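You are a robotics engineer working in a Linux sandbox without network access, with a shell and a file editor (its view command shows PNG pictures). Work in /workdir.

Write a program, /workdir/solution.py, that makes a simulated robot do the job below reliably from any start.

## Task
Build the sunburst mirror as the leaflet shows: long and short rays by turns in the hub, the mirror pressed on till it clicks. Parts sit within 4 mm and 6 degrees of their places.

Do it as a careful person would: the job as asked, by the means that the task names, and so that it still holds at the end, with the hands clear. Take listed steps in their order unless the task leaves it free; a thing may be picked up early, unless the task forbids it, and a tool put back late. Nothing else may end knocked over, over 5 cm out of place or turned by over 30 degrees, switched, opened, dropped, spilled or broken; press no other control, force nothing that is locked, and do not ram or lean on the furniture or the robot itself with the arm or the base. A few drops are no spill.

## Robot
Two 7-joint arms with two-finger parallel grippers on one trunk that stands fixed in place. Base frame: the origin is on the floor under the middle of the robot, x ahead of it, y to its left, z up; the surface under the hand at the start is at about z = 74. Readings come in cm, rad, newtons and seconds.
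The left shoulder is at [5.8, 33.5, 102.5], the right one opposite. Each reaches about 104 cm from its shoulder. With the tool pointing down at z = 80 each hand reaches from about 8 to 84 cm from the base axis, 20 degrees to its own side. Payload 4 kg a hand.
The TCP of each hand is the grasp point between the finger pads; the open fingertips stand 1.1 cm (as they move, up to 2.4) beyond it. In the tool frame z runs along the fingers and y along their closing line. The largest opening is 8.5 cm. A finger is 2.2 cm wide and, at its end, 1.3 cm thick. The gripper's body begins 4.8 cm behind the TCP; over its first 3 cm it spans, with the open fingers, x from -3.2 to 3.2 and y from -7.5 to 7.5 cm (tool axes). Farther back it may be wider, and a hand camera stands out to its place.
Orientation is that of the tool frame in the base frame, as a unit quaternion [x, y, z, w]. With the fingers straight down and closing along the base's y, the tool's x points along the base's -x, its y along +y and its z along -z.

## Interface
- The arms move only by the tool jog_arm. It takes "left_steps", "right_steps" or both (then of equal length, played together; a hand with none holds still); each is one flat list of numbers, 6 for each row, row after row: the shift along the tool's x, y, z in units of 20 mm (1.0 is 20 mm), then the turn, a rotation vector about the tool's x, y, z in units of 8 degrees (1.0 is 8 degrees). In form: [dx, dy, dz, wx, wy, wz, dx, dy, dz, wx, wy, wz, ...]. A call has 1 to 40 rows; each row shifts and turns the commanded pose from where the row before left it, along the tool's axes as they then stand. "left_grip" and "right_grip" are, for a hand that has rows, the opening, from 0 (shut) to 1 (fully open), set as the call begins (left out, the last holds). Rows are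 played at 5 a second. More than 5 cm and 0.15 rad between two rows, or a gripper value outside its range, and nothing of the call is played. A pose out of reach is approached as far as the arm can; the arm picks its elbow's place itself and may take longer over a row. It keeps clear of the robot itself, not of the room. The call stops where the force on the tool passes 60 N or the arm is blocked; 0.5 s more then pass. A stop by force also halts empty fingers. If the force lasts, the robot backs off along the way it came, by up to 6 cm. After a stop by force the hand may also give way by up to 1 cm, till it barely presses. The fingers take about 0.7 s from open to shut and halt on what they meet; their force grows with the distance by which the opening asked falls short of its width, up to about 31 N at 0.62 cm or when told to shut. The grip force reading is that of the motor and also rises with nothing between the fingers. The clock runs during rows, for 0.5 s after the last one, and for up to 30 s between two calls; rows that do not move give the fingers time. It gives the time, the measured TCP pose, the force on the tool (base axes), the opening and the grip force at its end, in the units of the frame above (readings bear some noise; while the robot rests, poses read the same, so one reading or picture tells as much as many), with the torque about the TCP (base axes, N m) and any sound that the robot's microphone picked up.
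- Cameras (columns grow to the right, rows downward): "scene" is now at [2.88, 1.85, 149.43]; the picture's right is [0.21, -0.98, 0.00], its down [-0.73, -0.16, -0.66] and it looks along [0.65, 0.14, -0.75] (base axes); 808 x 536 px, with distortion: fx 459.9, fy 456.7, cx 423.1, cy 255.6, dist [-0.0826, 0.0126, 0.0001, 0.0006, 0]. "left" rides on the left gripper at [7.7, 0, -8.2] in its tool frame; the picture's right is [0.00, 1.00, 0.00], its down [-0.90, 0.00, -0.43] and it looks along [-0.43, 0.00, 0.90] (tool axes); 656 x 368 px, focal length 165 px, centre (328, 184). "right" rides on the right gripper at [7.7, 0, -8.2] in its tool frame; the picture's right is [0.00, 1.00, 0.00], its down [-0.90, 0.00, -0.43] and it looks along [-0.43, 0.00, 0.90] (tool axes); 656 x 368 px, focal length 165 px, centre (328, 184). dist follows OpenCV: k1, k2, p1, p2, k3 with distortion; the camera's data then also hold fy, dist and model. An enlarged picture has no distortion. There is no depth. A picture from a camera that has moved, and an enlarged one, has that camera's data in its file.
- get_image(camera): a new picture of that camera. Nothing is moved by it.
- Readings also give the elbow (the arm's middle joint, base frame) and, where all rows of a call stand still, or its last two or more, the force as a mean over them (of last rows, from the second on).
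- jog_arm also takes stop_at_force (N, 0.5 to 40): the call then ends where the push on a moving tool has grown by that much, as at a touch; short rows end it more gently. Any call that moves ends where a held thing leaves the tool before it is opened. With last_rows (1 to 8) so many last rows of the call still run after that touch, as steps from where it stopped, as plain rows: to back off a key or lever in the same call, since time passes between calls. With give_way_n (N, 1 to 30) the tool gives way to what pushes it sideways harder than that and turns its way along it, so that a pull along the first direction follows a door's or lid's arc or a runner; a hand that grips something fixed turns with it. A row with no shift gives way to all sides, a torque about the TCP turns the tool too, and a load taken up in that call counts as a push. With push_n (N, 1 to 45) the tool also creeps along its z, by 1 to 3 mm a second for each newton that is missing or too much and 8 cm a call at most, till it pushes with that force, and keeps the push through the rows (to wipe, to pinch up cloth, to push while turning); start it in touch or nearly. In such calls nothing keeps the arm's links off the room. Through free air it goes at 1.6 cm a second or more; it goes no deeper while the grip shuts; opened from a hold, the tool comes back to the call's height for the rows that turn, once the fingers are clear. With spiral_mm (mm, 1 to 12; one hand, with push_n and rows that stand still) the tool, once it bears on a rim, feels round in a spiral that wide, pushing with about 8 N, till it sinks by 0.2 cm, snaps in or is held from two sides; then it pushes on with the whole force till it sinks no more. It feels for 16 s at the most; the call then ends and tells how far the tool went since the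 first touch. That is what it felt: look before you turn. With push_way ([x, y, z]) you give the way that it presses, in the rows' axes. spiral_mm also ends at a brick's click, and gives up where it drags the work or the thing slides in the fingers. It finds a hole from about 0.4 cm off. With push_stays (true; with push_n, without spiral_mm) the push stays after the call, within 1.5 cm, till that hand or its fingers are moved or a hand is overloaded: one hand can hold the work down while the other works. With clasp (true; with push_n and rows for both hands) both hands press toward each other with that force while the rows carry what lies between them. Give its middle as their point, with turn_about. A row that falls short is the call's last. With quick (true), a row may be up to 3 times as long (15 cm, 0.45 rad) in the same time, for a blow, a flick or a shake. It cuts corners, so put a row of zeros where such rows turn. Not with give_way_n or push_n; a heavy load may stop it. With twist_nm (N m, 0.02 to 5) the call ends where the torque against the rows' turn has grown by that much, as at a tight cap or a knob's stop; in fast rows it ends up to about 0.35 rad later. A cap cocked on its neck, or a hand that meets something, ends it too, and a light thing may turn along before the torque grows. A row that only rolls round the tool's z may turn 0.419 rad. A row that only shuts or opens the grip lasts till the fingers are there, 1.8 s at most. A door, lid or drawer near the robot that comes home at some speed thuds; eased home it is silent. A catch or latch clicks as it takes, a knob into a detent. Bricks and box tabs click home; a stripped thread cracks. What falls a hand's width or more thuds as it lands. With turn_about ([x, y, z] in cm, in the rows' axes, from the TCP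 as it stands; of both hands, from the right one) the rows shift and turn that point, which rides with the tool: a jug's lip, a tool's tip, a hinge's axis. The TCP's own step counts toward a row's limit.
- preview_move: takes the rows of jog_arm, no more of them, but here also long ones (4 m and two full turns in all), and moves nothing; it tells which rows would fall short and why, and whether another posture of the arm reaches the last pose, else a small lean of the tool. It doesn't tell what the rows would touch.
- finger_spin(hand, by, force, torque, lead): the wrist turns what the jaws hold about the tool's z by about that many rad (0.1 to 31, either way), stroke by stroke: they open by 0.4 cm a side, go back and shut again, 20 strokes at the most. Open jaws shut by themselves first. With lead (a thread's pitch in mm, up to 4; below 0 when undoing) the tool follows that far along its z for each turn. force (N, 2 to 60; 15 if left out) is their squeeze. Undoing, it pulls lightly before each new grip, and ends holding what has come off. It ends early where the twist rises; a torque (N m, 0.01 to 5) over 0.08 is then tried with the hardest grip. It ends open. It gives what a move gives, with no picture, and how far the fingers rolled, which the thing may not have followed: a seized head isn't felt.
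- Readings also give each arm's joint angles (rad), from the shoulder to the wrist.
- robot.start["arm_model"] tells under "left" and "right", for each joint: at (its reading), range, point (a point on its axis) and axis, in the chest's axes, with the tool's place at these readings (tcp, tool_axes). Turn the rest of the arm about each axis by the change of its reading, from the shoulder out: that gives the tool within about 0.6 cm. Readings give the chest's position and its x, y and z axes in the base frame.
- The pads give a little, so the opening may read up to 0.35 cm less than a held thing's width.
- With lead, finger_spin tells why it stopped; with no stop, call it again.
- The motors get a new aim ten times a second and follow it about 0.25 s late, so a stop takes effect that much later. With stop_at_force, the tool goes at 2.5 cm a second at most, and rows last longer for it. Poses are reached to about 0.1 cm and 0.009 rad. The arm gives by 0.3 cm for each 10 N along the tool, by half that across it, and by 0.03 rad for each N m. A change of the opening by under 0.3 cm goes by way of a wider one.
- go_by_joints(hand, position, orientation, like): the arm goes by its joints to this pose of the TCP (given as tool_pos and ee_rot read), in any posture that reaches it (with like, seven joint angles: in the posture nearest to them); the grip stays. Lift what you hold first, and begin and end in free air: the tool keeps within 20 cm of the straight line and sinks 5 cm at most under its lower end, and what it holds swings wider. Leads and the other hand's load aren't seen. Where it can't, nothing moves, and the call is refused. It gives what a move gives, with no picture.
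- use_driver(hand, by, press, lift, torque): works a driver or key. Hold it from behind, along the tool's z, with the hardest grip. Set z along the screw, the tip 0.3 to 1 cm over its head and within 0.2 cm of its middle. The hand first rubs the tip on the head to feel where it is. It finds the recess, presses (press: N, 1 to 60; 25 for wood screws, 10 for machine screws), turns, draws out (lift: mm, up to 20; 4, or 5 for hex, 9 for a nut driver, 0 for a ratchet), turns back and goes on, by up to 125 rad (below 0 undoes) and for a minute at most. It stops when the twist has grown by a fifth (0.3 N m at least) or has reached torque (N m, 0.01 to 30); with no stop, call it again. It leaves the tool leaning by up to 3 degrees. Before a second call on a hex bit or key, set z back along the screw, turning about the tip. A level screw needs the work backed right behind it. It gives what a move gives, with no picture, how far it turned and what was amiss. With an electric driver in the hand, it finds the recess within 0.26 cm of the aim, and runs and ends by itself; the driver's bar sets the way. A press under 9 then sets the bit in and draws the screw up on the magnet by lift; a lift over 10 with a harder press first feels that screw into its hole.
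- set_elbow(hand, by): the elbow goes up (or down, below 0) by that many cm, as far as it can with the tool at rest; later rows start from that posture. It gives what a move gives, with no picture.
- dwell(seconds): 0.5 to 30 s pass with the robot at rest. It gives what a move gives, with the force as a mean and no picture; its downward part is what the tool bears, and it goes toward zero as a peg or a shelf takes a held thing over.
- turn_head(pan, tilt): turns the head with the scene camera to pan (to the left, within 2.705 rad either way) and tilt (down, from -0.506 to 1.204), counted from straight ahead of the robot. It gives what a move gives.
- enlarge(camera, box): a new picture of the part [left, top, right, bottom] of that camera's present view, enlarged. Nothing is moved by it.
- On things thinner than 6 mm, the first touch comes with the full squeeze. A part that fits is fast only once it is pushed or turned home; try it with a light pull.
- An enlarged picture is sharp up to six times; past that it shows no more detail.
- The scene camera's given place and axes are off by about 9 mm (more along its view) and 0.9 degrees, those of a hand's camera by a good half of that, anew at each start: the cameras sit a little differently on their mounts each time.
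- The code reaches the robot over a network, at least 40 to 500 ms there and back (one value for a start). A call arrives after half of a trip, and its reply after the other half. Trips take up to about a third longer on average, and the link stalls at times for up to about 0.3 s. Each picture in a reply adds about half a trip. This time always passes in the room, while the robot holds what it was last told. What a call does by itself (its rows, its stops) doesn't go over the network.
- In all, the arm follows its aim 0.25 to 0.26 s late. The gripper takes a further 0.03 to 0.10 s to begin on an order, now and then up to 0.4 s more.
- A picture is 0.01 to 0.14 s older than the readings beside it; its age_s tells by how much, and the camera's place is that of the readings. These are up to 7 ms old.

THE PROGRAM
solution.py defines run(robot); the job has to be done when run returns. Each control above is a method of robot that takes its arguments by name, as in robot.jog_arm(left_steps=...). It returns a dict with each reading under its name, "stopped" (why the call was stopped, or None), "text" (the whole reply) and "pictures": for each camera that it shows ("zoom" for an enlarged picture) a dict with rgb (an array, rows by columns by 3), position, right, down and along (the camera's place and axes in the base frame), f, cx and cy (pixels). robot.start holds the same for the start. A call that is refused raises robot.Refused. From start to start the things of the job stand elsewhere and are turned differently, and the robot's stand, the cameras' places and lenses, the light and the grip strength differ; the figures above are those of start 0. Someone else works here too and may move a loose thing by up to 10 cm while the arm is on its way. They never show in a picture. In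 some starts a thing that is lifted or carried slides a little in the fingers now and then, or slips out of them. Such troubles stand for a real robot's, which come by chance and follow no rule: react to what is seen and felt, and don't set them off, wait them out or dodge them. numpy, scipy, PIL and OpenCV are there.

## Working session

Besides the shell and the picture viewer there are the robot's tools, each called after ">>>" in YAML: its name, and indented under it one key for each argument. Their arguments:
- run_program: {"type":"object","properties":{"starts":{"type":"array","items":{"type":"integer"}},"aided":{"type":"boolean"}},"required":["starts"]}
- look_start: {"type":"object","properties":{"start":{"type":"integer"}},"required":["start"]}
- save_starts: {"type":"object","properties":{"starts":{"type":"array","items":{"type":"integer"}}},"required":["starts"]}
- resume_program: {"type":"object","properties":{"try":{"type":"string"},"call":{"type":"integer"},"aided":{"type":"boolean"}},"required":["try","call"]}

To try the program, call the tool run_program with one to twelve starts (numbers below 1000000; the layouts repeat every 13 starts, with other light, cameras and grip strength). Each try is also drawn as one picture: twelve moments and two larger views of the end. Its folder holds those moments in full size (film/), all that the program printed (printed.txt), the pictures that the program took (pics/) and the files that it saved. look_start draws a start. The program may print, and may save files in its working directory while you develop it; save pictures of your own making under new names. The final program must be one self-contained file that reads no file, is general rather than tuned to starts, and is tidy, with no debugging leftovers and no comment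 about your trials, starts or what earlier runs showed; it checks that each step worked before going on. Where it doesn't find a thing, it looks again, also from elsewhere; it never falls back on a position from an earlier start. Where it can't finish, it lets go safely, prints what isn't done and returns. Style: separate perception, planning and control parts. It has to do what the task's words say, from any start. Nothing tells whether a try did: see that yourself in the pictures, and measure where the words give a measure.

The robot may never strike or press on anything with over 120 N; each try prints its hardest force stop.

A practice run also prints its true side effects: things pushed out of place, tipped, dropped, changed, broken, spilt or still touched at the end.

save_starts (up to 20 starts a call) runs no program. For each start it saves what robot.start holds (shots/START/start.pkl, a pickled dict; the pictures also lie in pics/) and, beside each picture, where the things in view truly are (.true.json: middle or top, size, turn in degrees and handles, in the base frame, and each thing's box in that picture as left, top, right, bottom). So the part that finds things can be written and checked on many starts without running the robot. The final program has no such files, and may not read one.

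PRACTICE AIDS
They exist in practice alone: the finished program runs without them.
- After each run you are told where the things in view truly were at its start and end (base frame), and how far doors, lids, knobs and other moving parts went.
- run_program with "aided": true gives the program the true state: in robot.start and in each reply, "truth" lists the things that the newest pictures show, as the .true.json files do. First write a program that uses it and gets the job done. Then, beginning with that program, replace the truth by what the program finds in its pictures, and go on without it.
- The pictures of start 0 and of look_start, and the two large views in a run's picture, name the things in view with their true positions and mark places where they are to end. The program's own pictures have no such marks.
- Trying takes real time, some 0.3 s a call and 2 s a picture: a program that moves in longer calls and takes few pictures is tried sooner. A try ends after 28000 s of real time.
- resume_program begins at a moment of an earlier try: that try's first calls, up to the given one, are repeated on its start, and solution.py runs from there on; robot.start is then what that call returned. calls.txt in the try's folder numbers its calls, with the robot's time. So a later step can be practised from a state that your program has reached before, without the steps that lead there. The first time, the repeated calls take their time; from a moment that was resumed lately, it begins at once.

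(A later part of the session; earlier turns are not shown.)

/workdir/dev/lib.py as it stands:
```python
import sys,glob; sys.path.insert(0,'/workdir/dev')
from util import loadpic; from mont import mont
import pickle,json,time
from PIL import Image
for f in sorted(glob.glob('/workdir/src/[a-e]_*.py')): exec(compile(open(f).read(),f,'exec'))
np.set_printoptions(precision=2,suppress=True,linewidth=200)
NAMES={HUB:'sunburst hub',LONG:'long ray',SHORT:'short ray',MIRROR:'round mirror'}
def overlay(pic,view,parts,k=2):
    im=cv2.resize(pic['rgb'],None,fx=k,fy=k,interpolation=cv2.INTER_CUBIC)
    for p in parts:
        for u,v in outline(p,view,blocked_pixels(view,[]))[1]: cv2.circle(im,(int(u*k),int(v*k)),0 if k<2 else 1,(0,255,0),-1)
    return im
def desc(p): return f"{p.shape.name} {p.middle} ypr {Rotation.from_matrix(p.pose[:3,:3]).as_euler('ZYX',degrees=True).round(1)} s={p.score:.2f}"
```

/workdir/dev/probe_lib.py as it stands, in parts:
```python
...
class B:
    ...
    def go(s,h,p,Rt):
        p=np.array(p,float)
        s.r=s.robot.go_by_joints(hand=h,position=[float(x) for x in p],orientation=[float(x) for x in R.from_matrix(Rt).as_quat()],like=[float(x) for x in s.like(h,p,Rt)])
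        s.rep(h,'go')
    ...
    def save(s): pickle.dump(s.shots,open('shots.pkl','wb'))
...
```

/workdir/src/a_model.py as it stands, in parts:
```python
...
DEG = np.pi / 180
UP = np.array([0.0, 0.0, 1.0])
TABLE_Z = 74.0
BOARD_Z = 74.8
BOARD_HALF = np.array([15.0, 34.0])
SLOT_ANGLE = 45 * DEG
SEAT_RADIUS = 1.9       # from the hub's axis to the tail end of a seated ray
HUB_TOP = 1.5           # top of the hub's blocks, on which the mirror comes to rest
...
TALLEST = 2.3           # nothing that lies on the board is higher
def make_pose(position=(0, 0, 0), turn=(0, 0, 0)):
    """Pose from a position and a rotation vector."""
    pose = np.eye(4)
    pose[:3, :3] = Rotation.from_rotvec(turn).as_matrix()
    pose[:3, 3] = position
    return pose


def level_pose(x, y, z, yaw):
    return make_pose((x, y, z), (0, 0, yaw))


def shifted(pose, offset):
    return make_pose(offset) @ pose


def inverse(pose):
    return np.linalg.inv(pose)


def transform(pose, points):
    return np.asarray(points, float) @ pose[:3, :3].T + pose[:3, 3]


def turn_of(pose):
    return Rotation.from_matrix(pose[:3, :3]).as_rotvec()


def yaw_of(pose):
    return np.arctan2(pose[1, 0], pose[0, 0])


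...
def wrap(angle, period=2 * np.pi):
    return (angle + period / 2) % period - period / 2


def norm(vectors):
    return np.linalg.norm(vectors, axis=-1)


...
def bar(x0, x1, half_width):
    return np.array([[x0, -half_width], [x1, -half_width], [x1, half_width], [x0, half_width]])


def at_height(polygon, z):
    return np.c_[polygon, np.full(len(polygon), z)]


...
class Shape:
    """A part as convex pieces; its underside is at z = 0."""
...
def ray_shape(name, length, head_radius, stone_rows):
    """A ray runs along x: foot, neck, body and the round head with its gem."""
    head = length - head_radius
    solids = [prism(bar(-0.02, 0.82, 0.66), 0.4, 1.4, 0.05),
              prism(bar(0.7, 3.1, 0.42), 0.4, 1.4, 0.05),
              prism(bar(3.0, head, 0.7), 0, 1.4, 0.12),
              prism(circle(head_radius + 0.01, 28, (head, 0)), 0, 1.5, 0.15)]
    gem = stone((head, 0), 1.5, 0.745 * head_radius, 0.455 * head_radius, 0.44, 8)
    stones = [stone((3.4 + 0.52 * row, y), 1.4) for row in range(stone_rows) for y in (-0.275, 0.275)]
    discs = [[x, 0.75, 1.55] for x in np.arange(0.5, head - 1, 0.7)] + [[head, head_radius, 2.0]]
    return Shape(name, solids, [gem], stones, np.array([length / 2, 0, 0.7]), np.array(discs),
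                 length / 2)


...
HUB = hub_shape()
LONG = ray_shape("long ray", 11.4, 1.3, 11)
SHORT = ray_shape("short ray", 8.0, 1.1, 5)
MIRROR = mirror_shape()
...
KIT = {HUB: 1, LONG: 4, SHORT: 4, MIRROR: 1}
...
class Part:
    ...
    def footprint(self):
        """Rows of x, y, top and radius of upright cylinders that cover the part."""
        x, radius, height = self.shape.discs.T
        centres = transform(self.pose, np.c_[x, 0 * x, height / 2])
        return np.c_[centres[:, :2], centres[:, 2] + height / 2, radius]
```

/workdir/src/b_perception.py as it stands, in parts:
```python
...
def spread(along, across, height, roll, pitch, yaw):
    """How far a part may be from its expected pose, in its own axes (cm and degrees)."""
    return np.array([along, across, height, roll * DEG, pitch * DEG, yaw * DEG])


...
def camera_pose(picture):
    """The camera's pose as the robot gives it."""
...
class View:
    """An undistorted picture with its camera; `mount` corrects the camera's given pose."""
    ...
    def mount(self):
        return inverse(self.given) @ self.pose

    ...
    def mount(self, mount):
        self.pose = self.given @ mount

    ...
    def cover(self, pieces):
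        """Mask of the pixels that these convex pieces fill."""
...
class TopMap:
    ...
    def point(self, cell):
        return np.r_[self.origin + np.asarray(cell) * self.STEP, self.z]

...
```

```bash
cd /workdir && cat > dev/t_fine.py <<'EOF'
exec(open('/workdir/dev/lib.py').read())
CAM=np.eye(4); CAM[:3,:3]=Rotation.from_matrix(np.c_[[0,1,0],[-.9026,0,-.4305],[-.4305,0,.9026]]).as_matrix(); CAM[:3,3]=[7.68,-.02,-8.21]
L=pickle.load(open(f'runs/008_start{sys.argv[1]}/log.pkl','rb'))
T0=None; C=np.eye(4)
for l in L:
    T=camera_pose(l['cam'])@inverse(CAM); r=l['r']
    Tm=np.eye(4); Tm[:3,:3]=Rotation.from_quat(r['left_ee_rot']).as_matrix(); Tm[:3,3]=r['left_tool_pos']
    if T0 is None: T0=T; print(l['cam'],l['age'])
    C=C@make_pose(l['cmd'][:3],l['cmd'][3:]*DEG)
    E=inverse(T0@C)@T; Em=inverse(T0@C)@Tm
    f=lambda a:' '.join(f'{x:5.1f}' for x in a)
    print(f"{l['tag']:5}",f(C[:3,3]*10),'| cam',f(E[:3,3]*10),'|',f(turn_of(E)*1000),'| read',f(Em[:3,3]*10))
EOF
python3 dev/t_fine.py 0
```

```text
{'position': array([66.27, 11.63, 91.21]), 'right': array([-0.89, -0.46, -0.  ]), 'down': array([-0.41,  0.8 ,  0.43]), 'along': array([-0.19,  0.38, -0.9 ])} 0.028
start   0.0   0.0   0.0 | cam  -0.0   0.0   0.0 |   0.0   0.0   0.0 | read   0.2   0.8  -0.3
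dwell   0.0   0.0   0.0 | cam  -0.3  -0.2  -0.1 |   1.2   1.0   1.5 | read  -0.3   0.4  -0.5
ax0     0.3   0.0   0.0 | cam  -0.6  -0.2  -0.1 |   1.2   1.1   1.5 | read  -0.6   0.4  -0.5
ax0     0.6   0.0   0.0 | cam   0.3   0.4  -0.1 |   1.4   0.8   1.7 | read  -0.1   0.8  -0.5
ax0     0.9   0.0   0.0 | cam  -0.1   0.3  -0.2 |   1.4   0.9   1.6 | read  -0.4   0.8  -0.4
ax0     1.2   0.0   0.0 | cam  -1.1  -1.0  -1.2 |   1.5   1.5   1.3 | read  -1.4  -0.2  -1.4
ax0     1.5   0.0   0.0 | cam  -0.5  -0.7  -0.1 |   1.3   1.1   1.5 | read  -0.5   0.1  -0.5
ax0     1.8   0.0   0.0 | cam  -0.9  -0.7  -0.2 |   1.4   1.2   1.4 | read  -0.8   0.0  -0.6
ax0     2.1   0.0   0.0 | cam  -0.1  -0.2  -1.5 |   1.3   1.0   1.5 | read  -0.2   0.1  -1.4
ax0     2.4   0.0   0.0 | cam  -0.5  -0.2  -1.5 |   1.2   0.9   1.4 | read  -0.5   0.0  -1.4
ax0     2.1   0.0   0.0 | cam  -0.2  -0.2  -1.5 |   1.2   0.9   1.4 | read  -0.2   0.0  -1.4
ax0     1.8   0.0   0.0 | cam  -0.6  -0.8  -0.0 |   0.9   1.0   1.3 | read  -1.0  -0.3  -0.0
ax0     1.5   0.0   0.0 | cam  -0.2  -0.8  -0.1 |   1.2   1.1   1.4 | read  -0.6  -0.3  -0.2
ax0     1.2   0.0   0.0 | cam   0.1  -0.8  -0.1 |   1.1   1.1   1.4 | read  -0.3  -0.3  -0.1
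ax0     0.9   0.0   0.0 | cam  -0.7  -1.0  -0.2 |   1.2   1.0   1.4 | read  -1.0  -0.6  -0.1
ax0     0.6   0.0   0.0 | cam  -0.3  -1.0  -0.2 |   1.2   0.9   1.5 | read  -0.6  -0.5  -0.3
ax0     0.3   0.0   0.0 | cam  -0.1  -0.0  -1.2 |   1.2   1.0   1.5 | read  -0.4   0.5  -1.2
ax0     0.0   0.0   0.0 | cam   0.1   0.0  -1.0 |   0.9   0.8   1.4 | read  -0.2   0.5  -1.0
ax1     0.0   0.3   0.0 | cam  -1.2  -0.7  -1.0 |   1.4   1.2   1.2 | read  -1.1  -0.1  -1.1
ax1     0.0   0.6   0.0 | cam  -0.1  -0.4  -1.3 |   1.2   1.1   1.7 | read  -0.1  -0.0  -1.4
ax1     0.0   0.9   0.0 | cam  -0.2  -0.7  -1.2 |   1.2   1.3   1.6 | read  -0.1  -0.3  -1.1
ax1     0.0   1.2   0.0 | cam  -0.2  -1.0  -1.2 |   1.2   1.3   1.6 | read  -0.1  -0.6  -1.2
ax1     0.0   1.5   0.0 | cam  -0.2  -1.3  -1.3 |   1.2   1.3   1.6 | read  -0.1  -0.9  -1.2
ax1     0.0   1.8   0.0 | cam  -0.1  -0.7  -0.1 |   1.1   1.1   1.3 | read  -0.4  -0.2  -0.1
ax1     0.0   2.1   0.0 | cam  -0.0  -1.1  -0.2 |   1.1   1.2   1.3 | read  -0.5  -0.6  -0.3
ax1     0.0   2.4   0.0 | cam  -0.1  -1.5  -1.2 |   1.6   1.5   1.9 | read  -0.7  -0.8  -1.2
ax1     0.0   2.1   0.0 | cam  -0.2  -1.1  -1.1 |   1.4   1.4   1.9 | read  -0.8  -0.5  -1.1
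ax1     0.0   1.8   0.0 | cam   0.1  -0.9  -0.2 |   1.5   0.9   1.3 | read  -0.4  -0.1  -0.2
ax1     0.0   1.5   0.0 | cam   0.3  -1.5  -0.3 |   1.1   0.8   1.5 | read  -0.1  -1.0  -0.3
ax1     0.0   1.2   0.0 | cam   0.3  -1.2  -0.4 |   1.3   1.0   1.5 | read  -0.1  -0.7  -0.3
ax1     0.0   0.9   0.0 | cam   0.3  -0.9  -0.4 |   1.3   1.0   1.5 | read  -0.1  -0.4  -0.3
ax1     0.0   0.6   0.0 | cam   0.4  -1.6  -0.1 |   1.4   1.1   1.4 | read   0.1  -1.1  -0.1
ax1     0.0   0.3   0.0 | cam   0.5  -1.3  -0.2 |   1.6   1.2   1.4 | read   0.1  -0.8  -0.2
ax1     0.0   0.0   0.0 | cam   0.4  -1.0  -0.2 |   1.5   1.2   1.4 | read   0.1  -0.5  -0.2
ax2     0.0   0.0   0.3 | cam   0.5  -0.9  -0.5 |   1.5   1.2   1.4 | read   0.1  -0.5  -0.5
ax2     0.0   0.0   0.6 | cam   0.4  -1.0  -0.8 |   1.5   1.2   1.4 | read   0.1  -0.5  -0.8
ax2     0.0   0.0   0.9 | cam   0.4  -1.0  -1.1 |   1.5   1.2   1.4 | read   0.1  -0.5  -1.1
ax2     0.0   0.0   1.2 | cam  -0.7  -1.1  -1.3 |   1.6   1.2   1.3 | read  -0.8  -0.7  -1.4
ax2     0.0   0.0   1.5 | cam  -0.7  -0.9  -1.5 |   1.4   1.0   1.4 | read  -0.8  -0.5  -1.5
ax2     0.0   0.0   1.8 | cam  -0.7  -0.9  -1.8 |   1.4   1.0   1.4 | read  -0.8  -0.5  -1.8
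ax2     0.0   0.0   2.1 | cam  -0.8  -0.9  -1.0 |   1.0   0.6   1.6 | read  -0.7  -0.6  -1.0
ax2     0.0   0.0   2.4 | cam  -0.7  -0.8  -1.3 |   1.1   0.8   1.6 | read  -0.7  -0.6  -1.4
ax2     0.0   0.0   2.1 | cam  -0.7  -0.8  -1.0 |   1.1   0.8   1.6 | read  -0.7  -0.6  -1.1
ax2     0.0   0.0   1.8 | cam  -0.8  -0.9  -0.7 |   1.1   0.8   1.5 | read  -0.7  -0.6  -0.8
ax2     0.0   0.0   1.5 | cam  -0.7  -1.1  -1.5 |   1.4   1.1   1.6 | read  -0.9  -0.5  -1.6
ax2     0.0   0.0   1.2 | cam  -0.7  -1.1  -1.1 |   1.3   1.0   1.6 | read  -0.9  -0.6  -1.3
ax2     0.0   0.0   0.9 | cam  -0.7  -1.1  -0.8 |   1.3   1.0   1.5 | read  -0.9  -0.6  -1.0
ax2     0.0   0.0   0.6 | cam  -0.7  -1.1  -0.5 |   1.3   1.0   1.6 | read  -0.9  -0.6  -0.7
ax2     0.0   0.0   0.3 | cam  -0.7  -1.1  -0.2 |   1.3   1.0   1.6 | read  -0.9  -0.6  -0.4
ax2     0.0   0.0   0.0 | cam  -0.8  -0.9  -0.9 |   1.4   1.3   1.7 | read  -0.9  -0.3  -1.2
z       0.0   0.0   5.0 | cam   0.4  -0.5  -1.3 |   1.5   0.9   1.3 | read   0.5  -0.3  -1.5
z       0.0   0.0  10.0 | cam  -0.6  -0.7  -1.1 |   1.0   0.7   1.6 | read  -0.6  -0.4  -1.3
z       0.0   0.0  15.0 | cam   0.3  -0.7  -1.4 |   1.3   0.7   1.5 | read   0.4  -0.5  -1.7
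z       0.0   0.0  20.0 | cam  -0.3  -1.1  -0.3 |   1.1   0.9   1.6 | read  -0.2  -0.4  -0.5
z       0.0   0.0  25.0 | cam  -0.5  -0.9  -0.7 |   0.9   0.6   1.4 | read  -0.4  -0.7  -0.6
z       0.0   0.0  30.0 | cam  -0.3  -0.7  -1.2 |   1.0   0.7   1.5 | read  -0.6  -0.1  -1.2
up      0.0   0.0   0.0 | cam  -0.7   0.2  -0.4 |   1.4   1.1   1.5 | read  -0.7   0.5  -0.3
down    0.0   0.0  30.0 | cam  -0.0  -0.7  -0.8 |  -0.5  -0.7   1.0 | read  -0.2  -0.3  -1.0
up      0.0   0.0   0.0 | cam  -0.4  -2.2  -0.3 |  -0.6  -0.1   1.3 | read  -0.7  -1.8  -0.6
down    0.0   0.0  30.0 | cam  -0.0  -1.6  -1.0 |  -0.7  -0.5   1.2 | read   0.0  -1.0  -0.9
up      0.0   0.0   0.0 | cam  -0.0  -1.4  -0.5 |  -0.2  -0.4   1.3 | read  -0.3  -0.9  -0.4
down    0.0   0.0  30.0 | cam  -0.8  -0.7  -0.2 |  -1.2  -1.2   1.3 | read  -0.6  -0.6  -0.7
big    20.0   0.0  30.0 | cam  -0.7  -1.2  -0.7 |  -1.1  -1.3   1.0 | read  -0.6  -0.8  -0.8
big     0.0   0.0  30.0 | cam  -0.8  -0.6  -1.9 |  -0.0  -0.1   1.0 | read  -0.9  -0.0  -1.5
big   -20.0   0.0  30.0 | cam  -0.9  -0.2  -1.1 |   0.0   0.3   1.1 | read  -1.0   0.5  -0.8
big     0.0   0.0  30.0 | cam  -1.6   0.6  -1.0 |  -0.6  -0.8   1.5 | read  -1.7   1.0  -1.2
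big     0.0  20.0  30.0 | cam  -0.6  -0.4  -1.2 |   0.3  -0.4   1.0 | read  -0.9  -0.0  -1.3
big     0.0   0.0  30.0 | cam  -0.5   0.0  -0.4 |  -1.6  -0.7   1.3 | read  -0.4   0.3  -0.6
big     0.0 -20.0  30.0 | cam  -0.3  -0.2  -0.8 |  -1.1  -0.6   1.0 | read  -0.7  -0.0  -1.4
big     0.0   0.0  30.0 | cam  -1.3  -1.2  -0.9 |   0.1  -0.6   1.3 | read  -1.5  -0.4  -0.6
big     0.0   0.0  30.0 | cam  -0.8  -0.5  -0.8 |   0.4  -0.4   4.8 | read  -0.7   0.1  -0.7
big     0.0   0.0  30.0 | cam  -0.5  -0.6   0.1 |  -0.3  -0.4   0.8 | read  -0.8  -0.1  -0.2
big     0.0   0.0  30.0 | cam  -0.4  -0.6  -0.5 |  -1.1  -0.4   4.5 | read  -0.8  -0.5  -0.5
big     0.0   0.0  30.0 | cam  -1.0  -0.3  -0.8 |  -1.0   0.4   3.4 | read  -1.2  -0.1  -1.0
dwell   0.0   0.0  30.0 | cam  -0.9  -0.4  -0.8 |  -1.1   0.5   2.7 | read  -1.2  -0.1  -0.9
```

```bash
cd /workdir && python3 - <<'EOF'
exec(open('/workdir/dev/lib.py').read())
ims=[]
for s in (9,1):
    S=pickle.load(open(f'runs/006_start{s}/shots.pkl','rb')); ims.append(S[2]['pic']['rgb'])
Image.fromarray(np.hstack(ims)).save('pics/m.png')
import re
for s in range(13):
    for f in glob.glob(f'shots/{s}/pics/*.true.json'):
        T=json.load(open(f)); T=T if isinstance(T,list) else T.get('things',T)
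        l=[t for t in T if 'leaflet' in t['name']]
        if l: print(s,l[0]); break
st=pickle.load(open('shots/0/start.pkl','rb')); print([ (j['range']) for j in st['arm_model']['left']['joints']] if 'joints' in st['arm_model']['left'] else st['arm_model']['left']); print(st.keys()); print({k:v for k,v in st['pictures']['left'].items() if k!='rgb'})
EOF
```

```text
{'at': [-0.45675, 0.35587, -1.14633, 1.53868, 0.3255, 1.45718, 2.4391], 'range': [[-3.05433, 3.05433], [-2.19911, 2.19911], [-3.05433, 3.05433], [0.03491, 2.53073], [-3.05433, 3.05433], [-2.04204, 2.04204], [-3.05433, 3.05433]], 'point': [[6.0, 33.0, -12.84], [5.76, 33.48, 0.0], [12.06, 37.29, 19.72], [18.27, 40.05, 39.64], [33.69, 26.18, 37.48], [41.71, 19.37, 36.28], [41.7, 19.36, 19.53]], 'axis': [[0.0, 0.0, -1.0], [-0.4411, 0.8975, 0.0], [0.3127, 0.1537, 0.9373], [0.5849, 0.7464, -0.3175], [0.7581, -0.6422, -0.1134], [0.6464, 0.763, 0.0002], [0.0001, 0.0001, -1.0]], 'slides': [False, False, False, False, False, False, False], 'tcp': [41.71, 19.36, 5.33], 'tool_axes': [[-1.0, 0.0004, -0.0001], [0.0004, 1.0, 0.0001], [0.0001, 0.0001, -1.0]]}
dict_keys(['stopped', 'text', 'time_s', 'left_tool_pos', 'left_ee_rot', 'left_force', 'left_torque', 'left_gripper_width', 'left_grip_force', 'left_joint angles', 'left_elbow', 'right_tool_pos', 'right_ee_rot', 'right_force', 'right_torque', 'right_gripper_width', 'right_grip_force', 'right_joint angles', 'right_elbow', 'chest position', 'chest axes', 'head pan, tilt', 'pictures', 'arm_model'])
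{'position': array([ 34.07,  19.39, 116.02]), 'right': array([ 0.,  1., -0.]), 'down': array([0.9 , 0.  , 0.43]), 'along': array([ 0.43, -0.  , -0.9 ]), 'f': 164.7, 'cx': 328.0, 'cy': 184.0, 'age_s': 0.047}
```

View /workdir/pics/m.png

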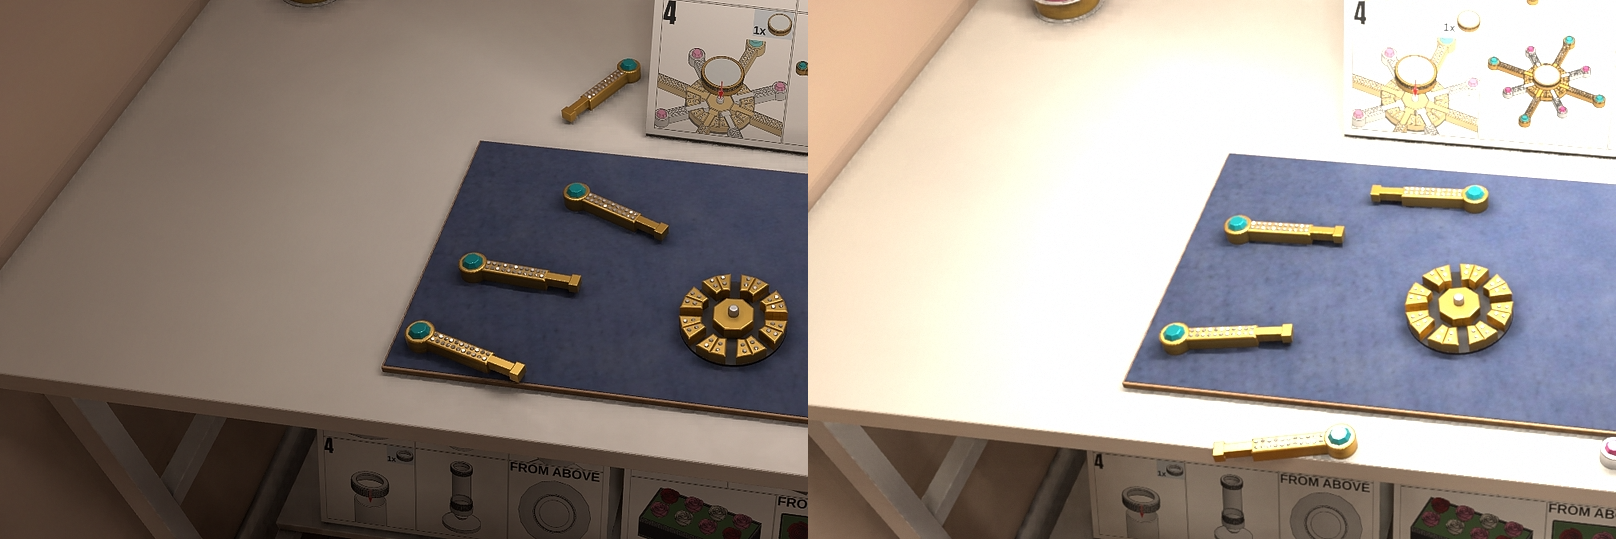

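```bash
cd /workdir && cat > src/c_planning.py <<'EOF'


# ======================================================================================
# Planning
# ======================================================================================

SIDES = {"left": 1, "right": -1}
SHOULDERS = {side: np.array([5.8, 33.5 * sign, 102.5]) for side, sign in SIDES.items()}
UPPER_ARM, FOREARM, HAND_LENGTH = 42.1, 31.4, 30.95
MAX_STRETCH = 72.4      # from the shoulder to the wrist
MAX_BEND = 1.97         # of the wrist
FULL_OPENING = 8.5
FINGERS_DOWN = np.diag([1.0, -1.0, -1.0, 1.0])
NOWHERE = np.empty((0, 4))


def ramp(value, start, end):
    return np.maximum((value - start) / (end - start), 0)


def tool_pose(position, yaw, pitch=0.0, roll=0.0):
    """Fingers down and the camera towards `yaw`; a positive pitch points the fingers that way."""
    return (make_pose(position, (0, 0, yaw)) @ make_pose(turn=(roll, 0, 0)) @ FINGERS_DOWN
            @ make_pose(turn=(0, pitch, 0)))


def bearing(side, point):
    x, y = point[:2] - SHOULDERS[side][:2]
    return np.arctan2(y, x)


def wrist_of(poses):
    return poses[..., :3, 3] - HAND_LENGTH * poses[..., :3, 2]


def posture(side, poses):
    """Stretch of the arm, bend of the wrist and spin of the hand, with the elbow up."""
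    line = wrist_of(poses) - SHOULDERS[side]
    stretch = norm(line)
    span = np.minimum(stretch, UPPER_ARM + FOREARM - 0.01)[..., None]
    ahead = line / stretch[..., None]
    rise = UP - ahead * ahead[..., 2:]
    cosine = (span ** 2 + FOREARM ** 2 - UPPER_ARM ** 2) / (2 * span * FOREARM)
    forearm = ahead * cosine - rise / norm(rise)[..., None] * np.sqrt(1 - cosine ** 2)
    x, y, z = np.moveaxis(np.einsum("...ji,...j->...i", poses[..., :3, :3], forearm), -1, 0)
    return stretch, np.arccos(np.clip(z, -1, 1)), np.arctan2(y, x)


def elbow_up_joints(side, pose):
    """Joint angles of the usual posture for an upright tool."""
    stretch, bend, spin = posture(side, pose)
    elbow = np.arccos((stretch ** 2 - UPPER_ARM ** 2 - FOREARM ** 2) / (2 * UPPER_ARM * FOREARM))
    sign = -SIDES[side]
    return np.array([sign * bearing(side, wrist_of(pose)), np.pi - bend - elbow, 0, elbow, 0, bend,
                     sign * spin])


def strain(side, poses):
    """Cost of the arm's posture at each tool pose; infinite where it is out of reach."""
    stretch, bend, spin = posture(side, poses)
    cost = 2 * ramp(stretch, 67, MAX_STRETCH) ** 2 + 1.5 * ramp(np.abs(spin), 2.7, np.pi)
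    return np.where((stretch < MAX_STRETCH) & (bend < MAX_BEND), cost, np.inf)


def within_reach(side, pose):
    """The pose, leaned about the TCP as far as the arm needs it."""
    pose = pose.copy()
    for _ in range(50):
        stretch, bend, _ = posture(side, pose)
        if stretch < MAX_STRETCH + 0.3 and bend < MAX_BEND + 0.03:
            break
        outward = bearing(side, wrist_of(pose))
        lean = make_pose(turn=DEG * np.array([np.sin(outward), -np.cos(outward), 0]))
        pose[:3, :3] = lean[:3, :3] @ pose[:3, :3]
    return pose


def fingertip(opening):
    """How far the fingertips stand beyond the TCP."""
    return np.sqrt(32.5 - (opening / 2 - 0.6) ** 2) - 3.28


def hand_points(opening, width):
    """Points on the hand, in the tool frame, as it shuts from `opening` to `width`."""
    fingers = [(x, sign * (gap / 2 + y), fingertip(gap) - back)
               for gap in (opening, width) for sign in (1, -1) for x in (-1.1, 0, 1.1)
               for y, back in ((0, 0), (1.3, 0), (0, 1.2), (1.5, 1.2), (1.9, 2.6))]
    knuckles = [(x, sign * (opening / 2 + 3.5), -2) for x in (-1.7, 1.7) for sign in (1, -1)]
    body = [(x, y, -4.8) for x in (-3.2, 3.2) for y in (-7, -3.5, 0, 3.5, 7)]
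    camera = [(9.5, y, -8) for y in (-4.5, 0, 4.5)]
    return np.array(fingers + knuckles + body + camera)


def hand_pieces(opening):
    """The hand as convex pieces in the tool frame: what blocks a camera's view."""
    gap, tip = opening / 2, fingertip(opening)
    slices = ([(1.15, gap - 0.03, gap + 1.4, tip + 0.1), (1.15, gap - 0.03, gap + 2.2, tip - 3.8)],
              [(1.6, gap + 0.1, gap + 3.3, tip - 3.6), (2.0, 0.6, 5.5, -5.0)],
              [(2.0, 0, 4.5, -4.4), (3.7, 0, 4.5, -6.5)])
    return [np.array([(side * x, sign * y, z) for x, inner, outer, z in piece
                      for side in (1, -1) for y in (inner, outer)])
            for piece in slices for sign in (1, -1)]


def path(side, spin, start, goal, floor, load):
    """Waypoints from start to goal that keep the hand and its load above `floor`.

    The hand turns the way that its last joint allows, and only well in front of the leaflet.
    """
    def lean_and_yaw(pose):
        axis = np.cross(-UP, pose[:3, 2])
        lean = axis / np.sinc(np.arccos(np.clip(-pose[2, 2], -1, 1)) / np.pi)
        return lean, yaw_of(make_pose(turn=-lean) @ pose)

    def raised(pose):
        pose = within_reach(side, pose)
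        return shifted(pose, UP * max(floor - transform(pose, load)[:, 2].min(), 0))

    (first_lean, first_yaw), (last_lean, last_yaw) = lean_and_yaw(start), lean_and_yaw(goal)
    spin += wrap(posture(side, start)[2] - spin)
    last_spin = spin + wrap(posture(side, goal)[2] - spin)
    if abs(last_spin) > np.pi + 0.03 and abs(last_spin - spin) > 0.2:
        last_spin = wrap(last_spin)
    turn = last_spin - spin + bearing(side, wrist_of(goal)) - bearing(side, wrist_of(start))
    turn += wrap(last_yaw - first_yaw - turn)
    first, last = start[:3, 3].copy(), goal[:3, 3].copy()
    if abs(turn) > 0.5:
        first[0], last[0] = min(first[0], 75), min(last[0], 75)
    count = int(max(norm(last - first) / 4, (abs(turn) + norm(last_lean - first_lean)) / 0.13)) + 1
    between = [make_pose(first + share * (last - first), first_lean + share * (last_lean - first_lean))
               @ tool_pose((0, 0, 0), first_yaw + share * turn) for share in np.linspace(0, 1, count + 1)]
    return [raised(pose) for pose in [start] + between + [goal]] + [goal]


@dataclass(frozen=True, eq=False)
class Grasp:
    """A way to take a part; both poses are those of the tool in the part's frame."""
    approach: np.ndarray    # as the fingers close
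    hold: np.ndarray        # once the pads have squared the part
    width: float
    opening: float
    cost: float
    seats: bool             # whether the part can be put in its place from this hold


def make_grasp(point, yaw, pitch, roll, gap, width, opening, cost, seats):
    """The fingers pass through `point` and end `gap` above the part's underside."""
    height = gap + 1.1 * abs(np.sin(pitch)) + (width / 2 + 1.3) * abs(np.sin(roll))
    square = tool_pose(point, yaw, pitch)
    tips = np.asarray(point) + square[:3, 2] * (height - point[2]) / square[2, 2]
    back = make_pose((0, 0, -fingertip(width)))
    cost += 1.5 * (pitch / (30 * DEG)) ** 2 + 2.5 * abs(roll) / (10 * DEG)
    return Grasp(tool_pose(tips, yaw, pitch, roll) @ back, tool_pose(tips, yaw, pitch) @ back,
                 width, opening, cost, seats)


PITCHES = np.array([-30, -22, -12, 0, 12, 22, 32, 40]) * DEG


def ray_grasps(places):
    """Grasps across a ray; it is seated with the camera over its tail."""
    grasps = []
    for (x, width, cost), yaw, pitch, roll, gap in itertools.product(
            places, (np.pi, 0), PITCHES, np.array([0, -7, 7, -14, 14]) * DEG, (0.25, 0.6, 0.95)):
        if gap + 1.1 * abs(np.sin(pitch)) + 2.7 * abs(np.sin(roll)) < 1.3:
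            grasps.append(make_grasp((x, 0, 1.45), yaw, pitch, roll, gap, width, 2.9,
                                     cost + 4 * (gap - 0.25), yaw == np.pi and width > 1))
    return grasps


def round_grasps(z, gaps, width, opening, most_pitch):
    return [make_grasp((0, 0, z), yaw, pitch, 0, gap, width, opening, 3 * (gap - gaps[0]), True)
            for yaw in np.arange(0, 360, 15) * DEG for pitch in PITCHES for gap in gaps
            if abs(pitch) < most_pitch]


GRASPS = {LONG: ray_grasps([(4.8, 1.4, 0), (6.0, 1.4, 0.3), (7.2, 1.4, 1.2), (1.95, 0.8, 3)]),
          SHORT: ray_grasps([(4.55, 1.4, 0), (1.95, 0.8, 3)]),
          MIRROR: round_grasps(0.9, (0.35, 0.9), 5.8, 7.6, 35 * DEG),
          HUB: round_grasps(2.0, (1.65,), 0.9, 2.6, 25 * DEG)}


def footprints(parts):
    return np.vstack([NOWHERE] + [part.footprint() for part in parts])


def spacing(discs, others):
    """Least horizontal gap between each footprint in `discs` and the footprint `others`."""
    gaps = norm(discs[..., None, :2] - others[:, :2]) - discs[..., None, 3] - others[:, 3]
    return gaps.min((-1, -2), initial=99)


@dataclass
class Transfer:
    """Take a part with one hand and put it down at a goal."""
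    side: str
    part: Part
    grasp: Grasp
    goal: np.ndarray
    cost: float
    seat: bool = False


class Bench:
    """What is known of the board and the parts, and what follows from it."""

    def __init__(self, board):
        self.board = board
        self.parts = []
        self.misses = {}        # how often each grasp has gone wrong

    def of_kind(self, shape):
        return [part for part in self.parts if part.shape is shape]

    @property
    def missing(self):
        return {shape: count - len(self.of_kind(shape)) for shape, count in KIT.items()
                if len(self.of_kind(shape)) < count}

    @property
    def hub(self):
        return next(iter(self.of_kind(HUB)), None)

    def on_board(self, points):
        """How far inside the board's edge the points lie."""
        return (BOARD_HALF - np.abs(transform(inverse(self.board), points)[..., :2])).min(-1)

    def ground(self, points):
        return np.where(self.on_board(points) > -0.25, BOARD_Z, TABLE_Z)

    def skyline(self, but=None):
        return footprints(part for part in self.parts if part is not but)[:, 2].max(initial=BOARD_Z + TALLEST)

    def slot_of(self, part):
        return round((yaw_of(part.pose) - yaw_of(self.hub.pose)) / SLOT_ANGLE) % 8

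    def place_for(self, part):
        """The place on the hub that is nearest to a part as it is turned."""
        if part.shape is MIRROR:
            return level_pose(*self.hub.pose[:2, 3], self.hub.pose[2, 3] + HUB_TOP, yaw_of(part.pose))
        return seat_pose(self.hub.pose, self.slot_of(part))

    def misfit(self, part):
        """Distance and angle between a part and its place."""
        place = self.place_for(part)
        return (norm(part.middle - transform(place, part.shape.middle)),
                norm(turn_of(inverse(place) @ part.pose)))

    def is_seated(self, part):
        if self.hub is None or part.shape is HUB:
            return False
        distance, angle = self.misfit(part)
        return distance < 0.3 and angle < 4.5 * DEG

    def seated(self):
        return [part for part in self.parts if self.is_seated(part)]

    def loose(self):
        return [part for part in self.parts if part.shape is not HUB and not self.is_seated(part)]

    def crowding(self, poses, opening, width, ignore):
        """Cost of the hand's nearness to other things at each pose; infinite where it touches."""
        points = np.einsum("nij,mj->nmi", poses[:, :3, :3], hand_points(opening, width)) + poses[:, None, :3, 3]
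        discs = footprints(part for part in self.parts if part not in ignore)
        discs = discs[norm(discs[:, None, :2] - poses[:, :2, 3]).min(1) < discs[:, 3] + 12]
        gaps = np.maximum(norm(points[..., None, :2] - discs[:, :2]) - discs[:, 3], points[..., 2:] - discs[:, 2])
        gap = gaps.min((1, 2), initial=9)
        height = (points[..., 2] - self.ground(points)).min(1)
        # The leaflet leans back from somewhere behind the board.
        behind = transform(inverse(self.board), points)[..., 0] - BOARD_HALF[0] - 0.45 * (points[..., 2] - TABLE_Z)
        cost = 3 * ramp(gap, 0.6, 0.1) ** 2 + ramp(behind.max(1), 0, 1)
        return np.where((gap > 0.1) & (height > 0.05), cost, np.inf)

    def hand_costs(self, side, poses, grasps, ignore):
        """Cost of having the hand at each pose, opened for the matching grasp."""
        costs = strain(side, poses)
        sizes = np.array([(grasp.opening, grasp.width) for grasp in grasps])
        for size in np.unique(sizes, axis=0):
            chosen = np.isfinite(costs) & (sizes == size).all(1)
            if chosen.any():
                costs[chosen] += self.crowding(poses[chosen], *size, ignore)
        return costs

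    def ways_to_take(self, side, part, grasps):
        """The grasps that the hand can use on a part, each with its cost."""
        costs = self.hand_costs(side, part.pose @ np.array([grasp.approach for grasp in grasps]), grasps, [part])
        return [(grasp, cost + grasp.cost + 2 * self.misses.get((side, grasp), 0))
                for grasp, cost in zip(grasps, costs) if np.isfinite(cost)]

    def blockers(self, shape, goal, but=None):
        """The loose parts that lie where a part of this shape is to go."""
        lane = Part(shape, goal).footprint()
        return [part for part in self.loose() if part is not but and spacing(lane, part.footprint()) < 0.4]


def seat_pose(hub_pose, slot):
    return hub_pose @ level_pose(0, 0, 0, slot * SLOT_ANGLE) @ make_pose((SEAT_RADIUS, 0, 0))


def cheapest(transfers):
    return min((transfer for transfer in transfers if transfer and np.isfinite(transfer.cost)),
               key=lambda transfer: transfer.cost, default=None)


def seating_grasps(shape):
    return [grasp for grasp in GRASPS[shape] if grasp.seats]


def plain_grasps(shape):
    """The seating grasps for a part that lies free and flat."""
    return [grasp for grasp in seating_grasps(shape) if grasp.plain]
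EOF
cat > src/d_control.py <<'EOF'


# ======================================================================================
# Control
# ======================================================================================

ROW_SHIFT, ROW_TURN, MAX_ROWS = 2.0, 8 * DEG, 40
STILL = [0.0] * 6
CAMERA_IN_TOOL = make_pose((7.7, 0, -8.15), (0, -25.5 * DEG, 0)) @ level_pose(0, 0, 0, np.pi / 2)
SCATTER = 0.045         # of the tool about its commanded pose


class Setback(Exception):
    """A step did not go as planned; the bench has to be looked at again."""


class Camera:
    """Takes enlarged pictures and keeps the correction of its mount."""

    def __init__(self, robot, name):
        self.robot, self.name = robot, name
        self.mount = np.eye(4)
        picture = robot.start["pictures"][name]
        self.focal, self.centre = picture["f"], np.array([picture["cx"], picture["cy"]])
        self.size = np.array(picture["rgb"].shape[1::-1])

    def view_of(self, points, given):
        """A view of these points from the camera at its given pose."""
        local = transform(inverse(given @ self.mount), points)
        pixels = self.centre + self.focal * local[:, :2] / np.maximum(local[:, 2:], 1)
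        low = np.clip(pixels.min(0), 0, self.size - 40)
        high = np.clip(pixels.max(0), low + 40, self.size)
        reply = self.robot.enlarge(camera=self.name, box=[int(edge) for edge in (*low, *high)])
        return View(reply["pictures"]["zoom"], self.mount)


class Arm:
    """One arm with its hand and camera."""

    def __init__(self, robot, side):
        self.robot, self.side = robot, side
        self.camera = Camera(robot, side)
        self.reply = robot.start
        self.aim = self.measured        # estimate of the commanded pose
        self.doubt = 1.0                # variance of that estimate

    def reading(self, name):
        return self.reply[f"{self.side}_{name}"]

    @property
    def measured(self):
        return make_pose(self.reading("tool_pos"), Rotation.from_quat(self.reading("ee_rot")).as_rotvec())

    @property
    def opening(self):
        return self.reading("gripper_width")

    def jog(self, rows, opening=None, **options):
        options[f"{self.side}_steps"] = [float(number) for row in rows for number in row]
        if opening is not None:
            options[f"{self.side}_grip"] = float(np.clip(opening / FULL_OPENING, 0, 1))
        self.reply = self.robot.jog_arm(**options)

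    def follow(self, waypoints, stride=4.0, **options):
        """Moves through the waypoints in straight lines; returns whether the last was reached."""
        rows = []
        for waypoint in waypoints:
            step = inverse(self.aim) @ waypoint
            shift, turn = step[:3, 3], turn_of(step)
            count = int(np.ceil(max(norm(shift) / stride, norm(turn) / 0.14) - 1e-4))
            for done in range(count):
                turned = Rotation.from_rotvec(-turn * done / count)
                rows.append([*turned.apply(shift) / count / ROW_SHIFT, *turn / count / ROW_TURN])
            self.aim = waypoint.copy()
        rows += [STILL, STILL]
        for first in range(0, len(rows), MAX_ROWS):
            self.jog(rows[first:first + MAX_ROWS], **options)
            if self.reply["stopped"]:
                break
        return self.settle() and not self.reply["stopped"]

    def settle(self):
        """Takes over the measured pose as far as it departs from the aim; true if it does not."""
        drift = self.measured[:3, 3] - self.aim[:3, 3]
        astray = np.abs(drift) > 0.25
        astray[2] |= bool(self.reply["stopped"])
        twist = norm(turn_of(inverse(self.aim) @ self.measured))
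        self.aim = shifted(self.aim, drift * astray)
        if twist > 0.025:
            self.aim = self.measured
        if astray[:2].any() or twist > 0.025:
            self.doubt = 1.0
        self.doubt += 0.01 ** 2
        return norm(drift) < 0.5 and twist < 0.04

    def move(self, goal, **options):
        if not self.follow([goal], **options):
            raise Setback(f"the {self.side} arm was held up")

    def travel(self, goal, floor, load=None, **options):
        """Goes to a pose over everything that is lower than `floor`."""
        points = hand_points(self.opening, 0) if load is None else np.vstack([hand_points(self.opening, self.opening), load])
        spin = -SIDES[self.side] * self.reading("joint angles")[6]
        if not self.follow(path(self.side, spin, self.aim, goal, floor, points), **options):
            raise Setback(f"the {self.side} arm did not get through")

    def lower(self, goal, force=4.0, stride=0.2):
        """Feels its way to a pose; returns by how much it stopped above it."""
        self.follow([goal], stride, stop_at_force=force)
        return self.aim[2, 3] - goal[2, 3]

    def rise(self, height):
        self.follow([within_reach(self.side, shifted(self.aim, UP * height))], stride=1.0)

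    def grip(self, opening):
        self.jog([STILL], opening)
        self.jog([STILL] * 2)

    def look(self, points):
        """A view of these points from the hand's camera, which also tells where the tool is."""
        view = self.camera.view_of(points, self.aim @ CAMERA_IN_TOOL)
        view.tool = view.given @ inverse(CAMERA_IN_TOOL)
        view.hidden = [transform(view.tool, piece) for piece in hand_pieces(self.opening)]
        error = inverse(self.aim) @ view.tool
        gain = self.doubt / (self.doubt + SCATTER ** 2)
        self.aim = self.aim @ make_pose(gain * error[:3, 3], gain * turn_of(error))
        self.doubt *= 1 - gain
        return view
EOF
python3 - <<'EOF'
import re
p='/workdir/src/a_model.py'; s=open(p).read()
s=s.replace("""    return Shape(name, solids, [gem], stones, np.array""","""    tops = [at_height(bar(0.01, 0.79, 0.63), 1.4), at_height(bar(3.08, head - head_radius, 0.62), 1.4)]
    return Shape(name, solids, [gem], tops + stones, np.array""")
open(p,'w').write(s)
EOF
cat > dev/t_held.py <<'EOF'
exec(open('/workdir/dev/lib.py').read())
S=pickle.load(open('runs/007_start0/shots.pkl','rb'))
def V(i,M):
    v=View(S[i]['pic'],M); v.tool=v.given@inverse(CAMERA_IN_TOOL); v.hidden=[transform(v.tool,p) for p in hand_pieces(S[i]['r'][S[i]['hand']+'_gripper_width'])]; return v
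Mr=make_pose([0.56,0.44,-1.14],[-0.0091,-0.0026,-0.0022]); Ml=make_pose([-0.129,0.205,1.528],[-0.002,-0.006,-0.009])
print(V(20,Mr).tool, S[20]['r']['right_tool_pos'],Rotation.from_quat(S[20]['r']['right_ee_rot']).as_matrix())
ims=[]
for shape,M,c,yaw,lying,held in ((SHORT,Mr,(56.08,2.65),-82.1,23,(24,25,26,27)),(LONG,Ml,(64.97,32.91),105.2,9,(10,11,12,13))):
    ray=Part(shape,level_pose(*c,74.8,yaw*DEG)@make_pose((-shape.radius,0,0)))
    v=V(lying,M); ray=fit(ray,[v],FLAT,0.2); print(desc(ray)); H=inverse(v.tool)@ray.pose
    for i in held:
        v=V(i,M); g=Part(shape,v.tool@H)
        for sig in (spread(.3,.1,.05,1,1,1),HELD):
            f=fit(g,[v],sig,0.15); E=inverse(g.pose)@f.pose; print(i,E[:3,3],turn_of(E)/DEG,round(f.score,2),end=' | ')
        print()
    for i in (lying-2,held[0],held[2]):
        v=V(i,M); im=overlay(S[i]['pic'],v,[Part(shape,v.tool@H) if i>lying else ray],1); im[v.cover(v.hidden)>0,0]+=60; ims.append(im)
Image.fromarray(np.vstack([np.hstack(ims[:3]),np.hstack(ims[3:])])).save('pics/m.png')
EOF
python3 dev/t_held.py
```

```text
[[-0.13  0.99 -0.   56.1 ]
 [ 0.99  0.13 -0.    2.16]
 [-0.   -0.   -1.   81.39]
 [ 0.    0.    0.    1.  ]] [56.12, 2.08, 81.35] [[-0.13  0.99 -0.  ]
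 [ 0.99  0.13 -0.  ]
 [-0.   -0.   -1.  ]]
short ray [56.07  2.66 75.5 ] ypr [-81.1  -0.   -0. ] s=0.76
24 [-0.    0.   -0.03] [-0.09 -0.79 -0.15] 0.81 | 24 [-0.04 -0.01  0.07] [-0.8  -0.31 -0.15] 0.82 | 
25 [ 0.02 -0.02 -0.04] [-0.52 -1.4   0.18] 0.78 | 25 [ 0.02 -0.01 -0.04] [-0.04 -3.12  0.14] 0.82 | 
26 [-0.01 -0.02 -0.03] [-0.56 -1.11  0.24] 0.79 | 26 [-0.02 -0.01  0.02] [-0.26 -2.36  0.17] 0.85 | 
27 [ 0.02 -0.02 -0.04] [-0.27 -1.31  0.18] 0.79 | 27 [ 0.04 -0.01 -0.08] [ 0.09 -3.15  0.21] 0.81 | 
long ray [65.02 32.92 75.51] ypr [105.8  -0.    0. ] s=0.88
10 [-0.01  0.    0.  ] [ 0.2  -0.06  0.  ] 0.89 | 10 [-0.01  0.01  0.01] [ 0.3  -0.04  0.  ] 0.89 | 
11 [ 0.02  0.02 -0.05] [-0.17 -0.69 -0.15] 0.89 | 11 [ 0.06  0.02 -0.15] [-0.24 -2.88 -0.29] 0.9 | 
12 [-0.06  0.01  0.09] [ 0.08  0.67 -0.01] 0.89 | 12 [-0.08  0.01  0.16] [0.17 1.29 0.02] 0.89 | 
13 [-0.04  0.    0.07] [0.17 0.48 0.02] 0.84 | 13 [-0.15 -0.    0.33] [0.34 3.27 0.07] 0.88 | 
```

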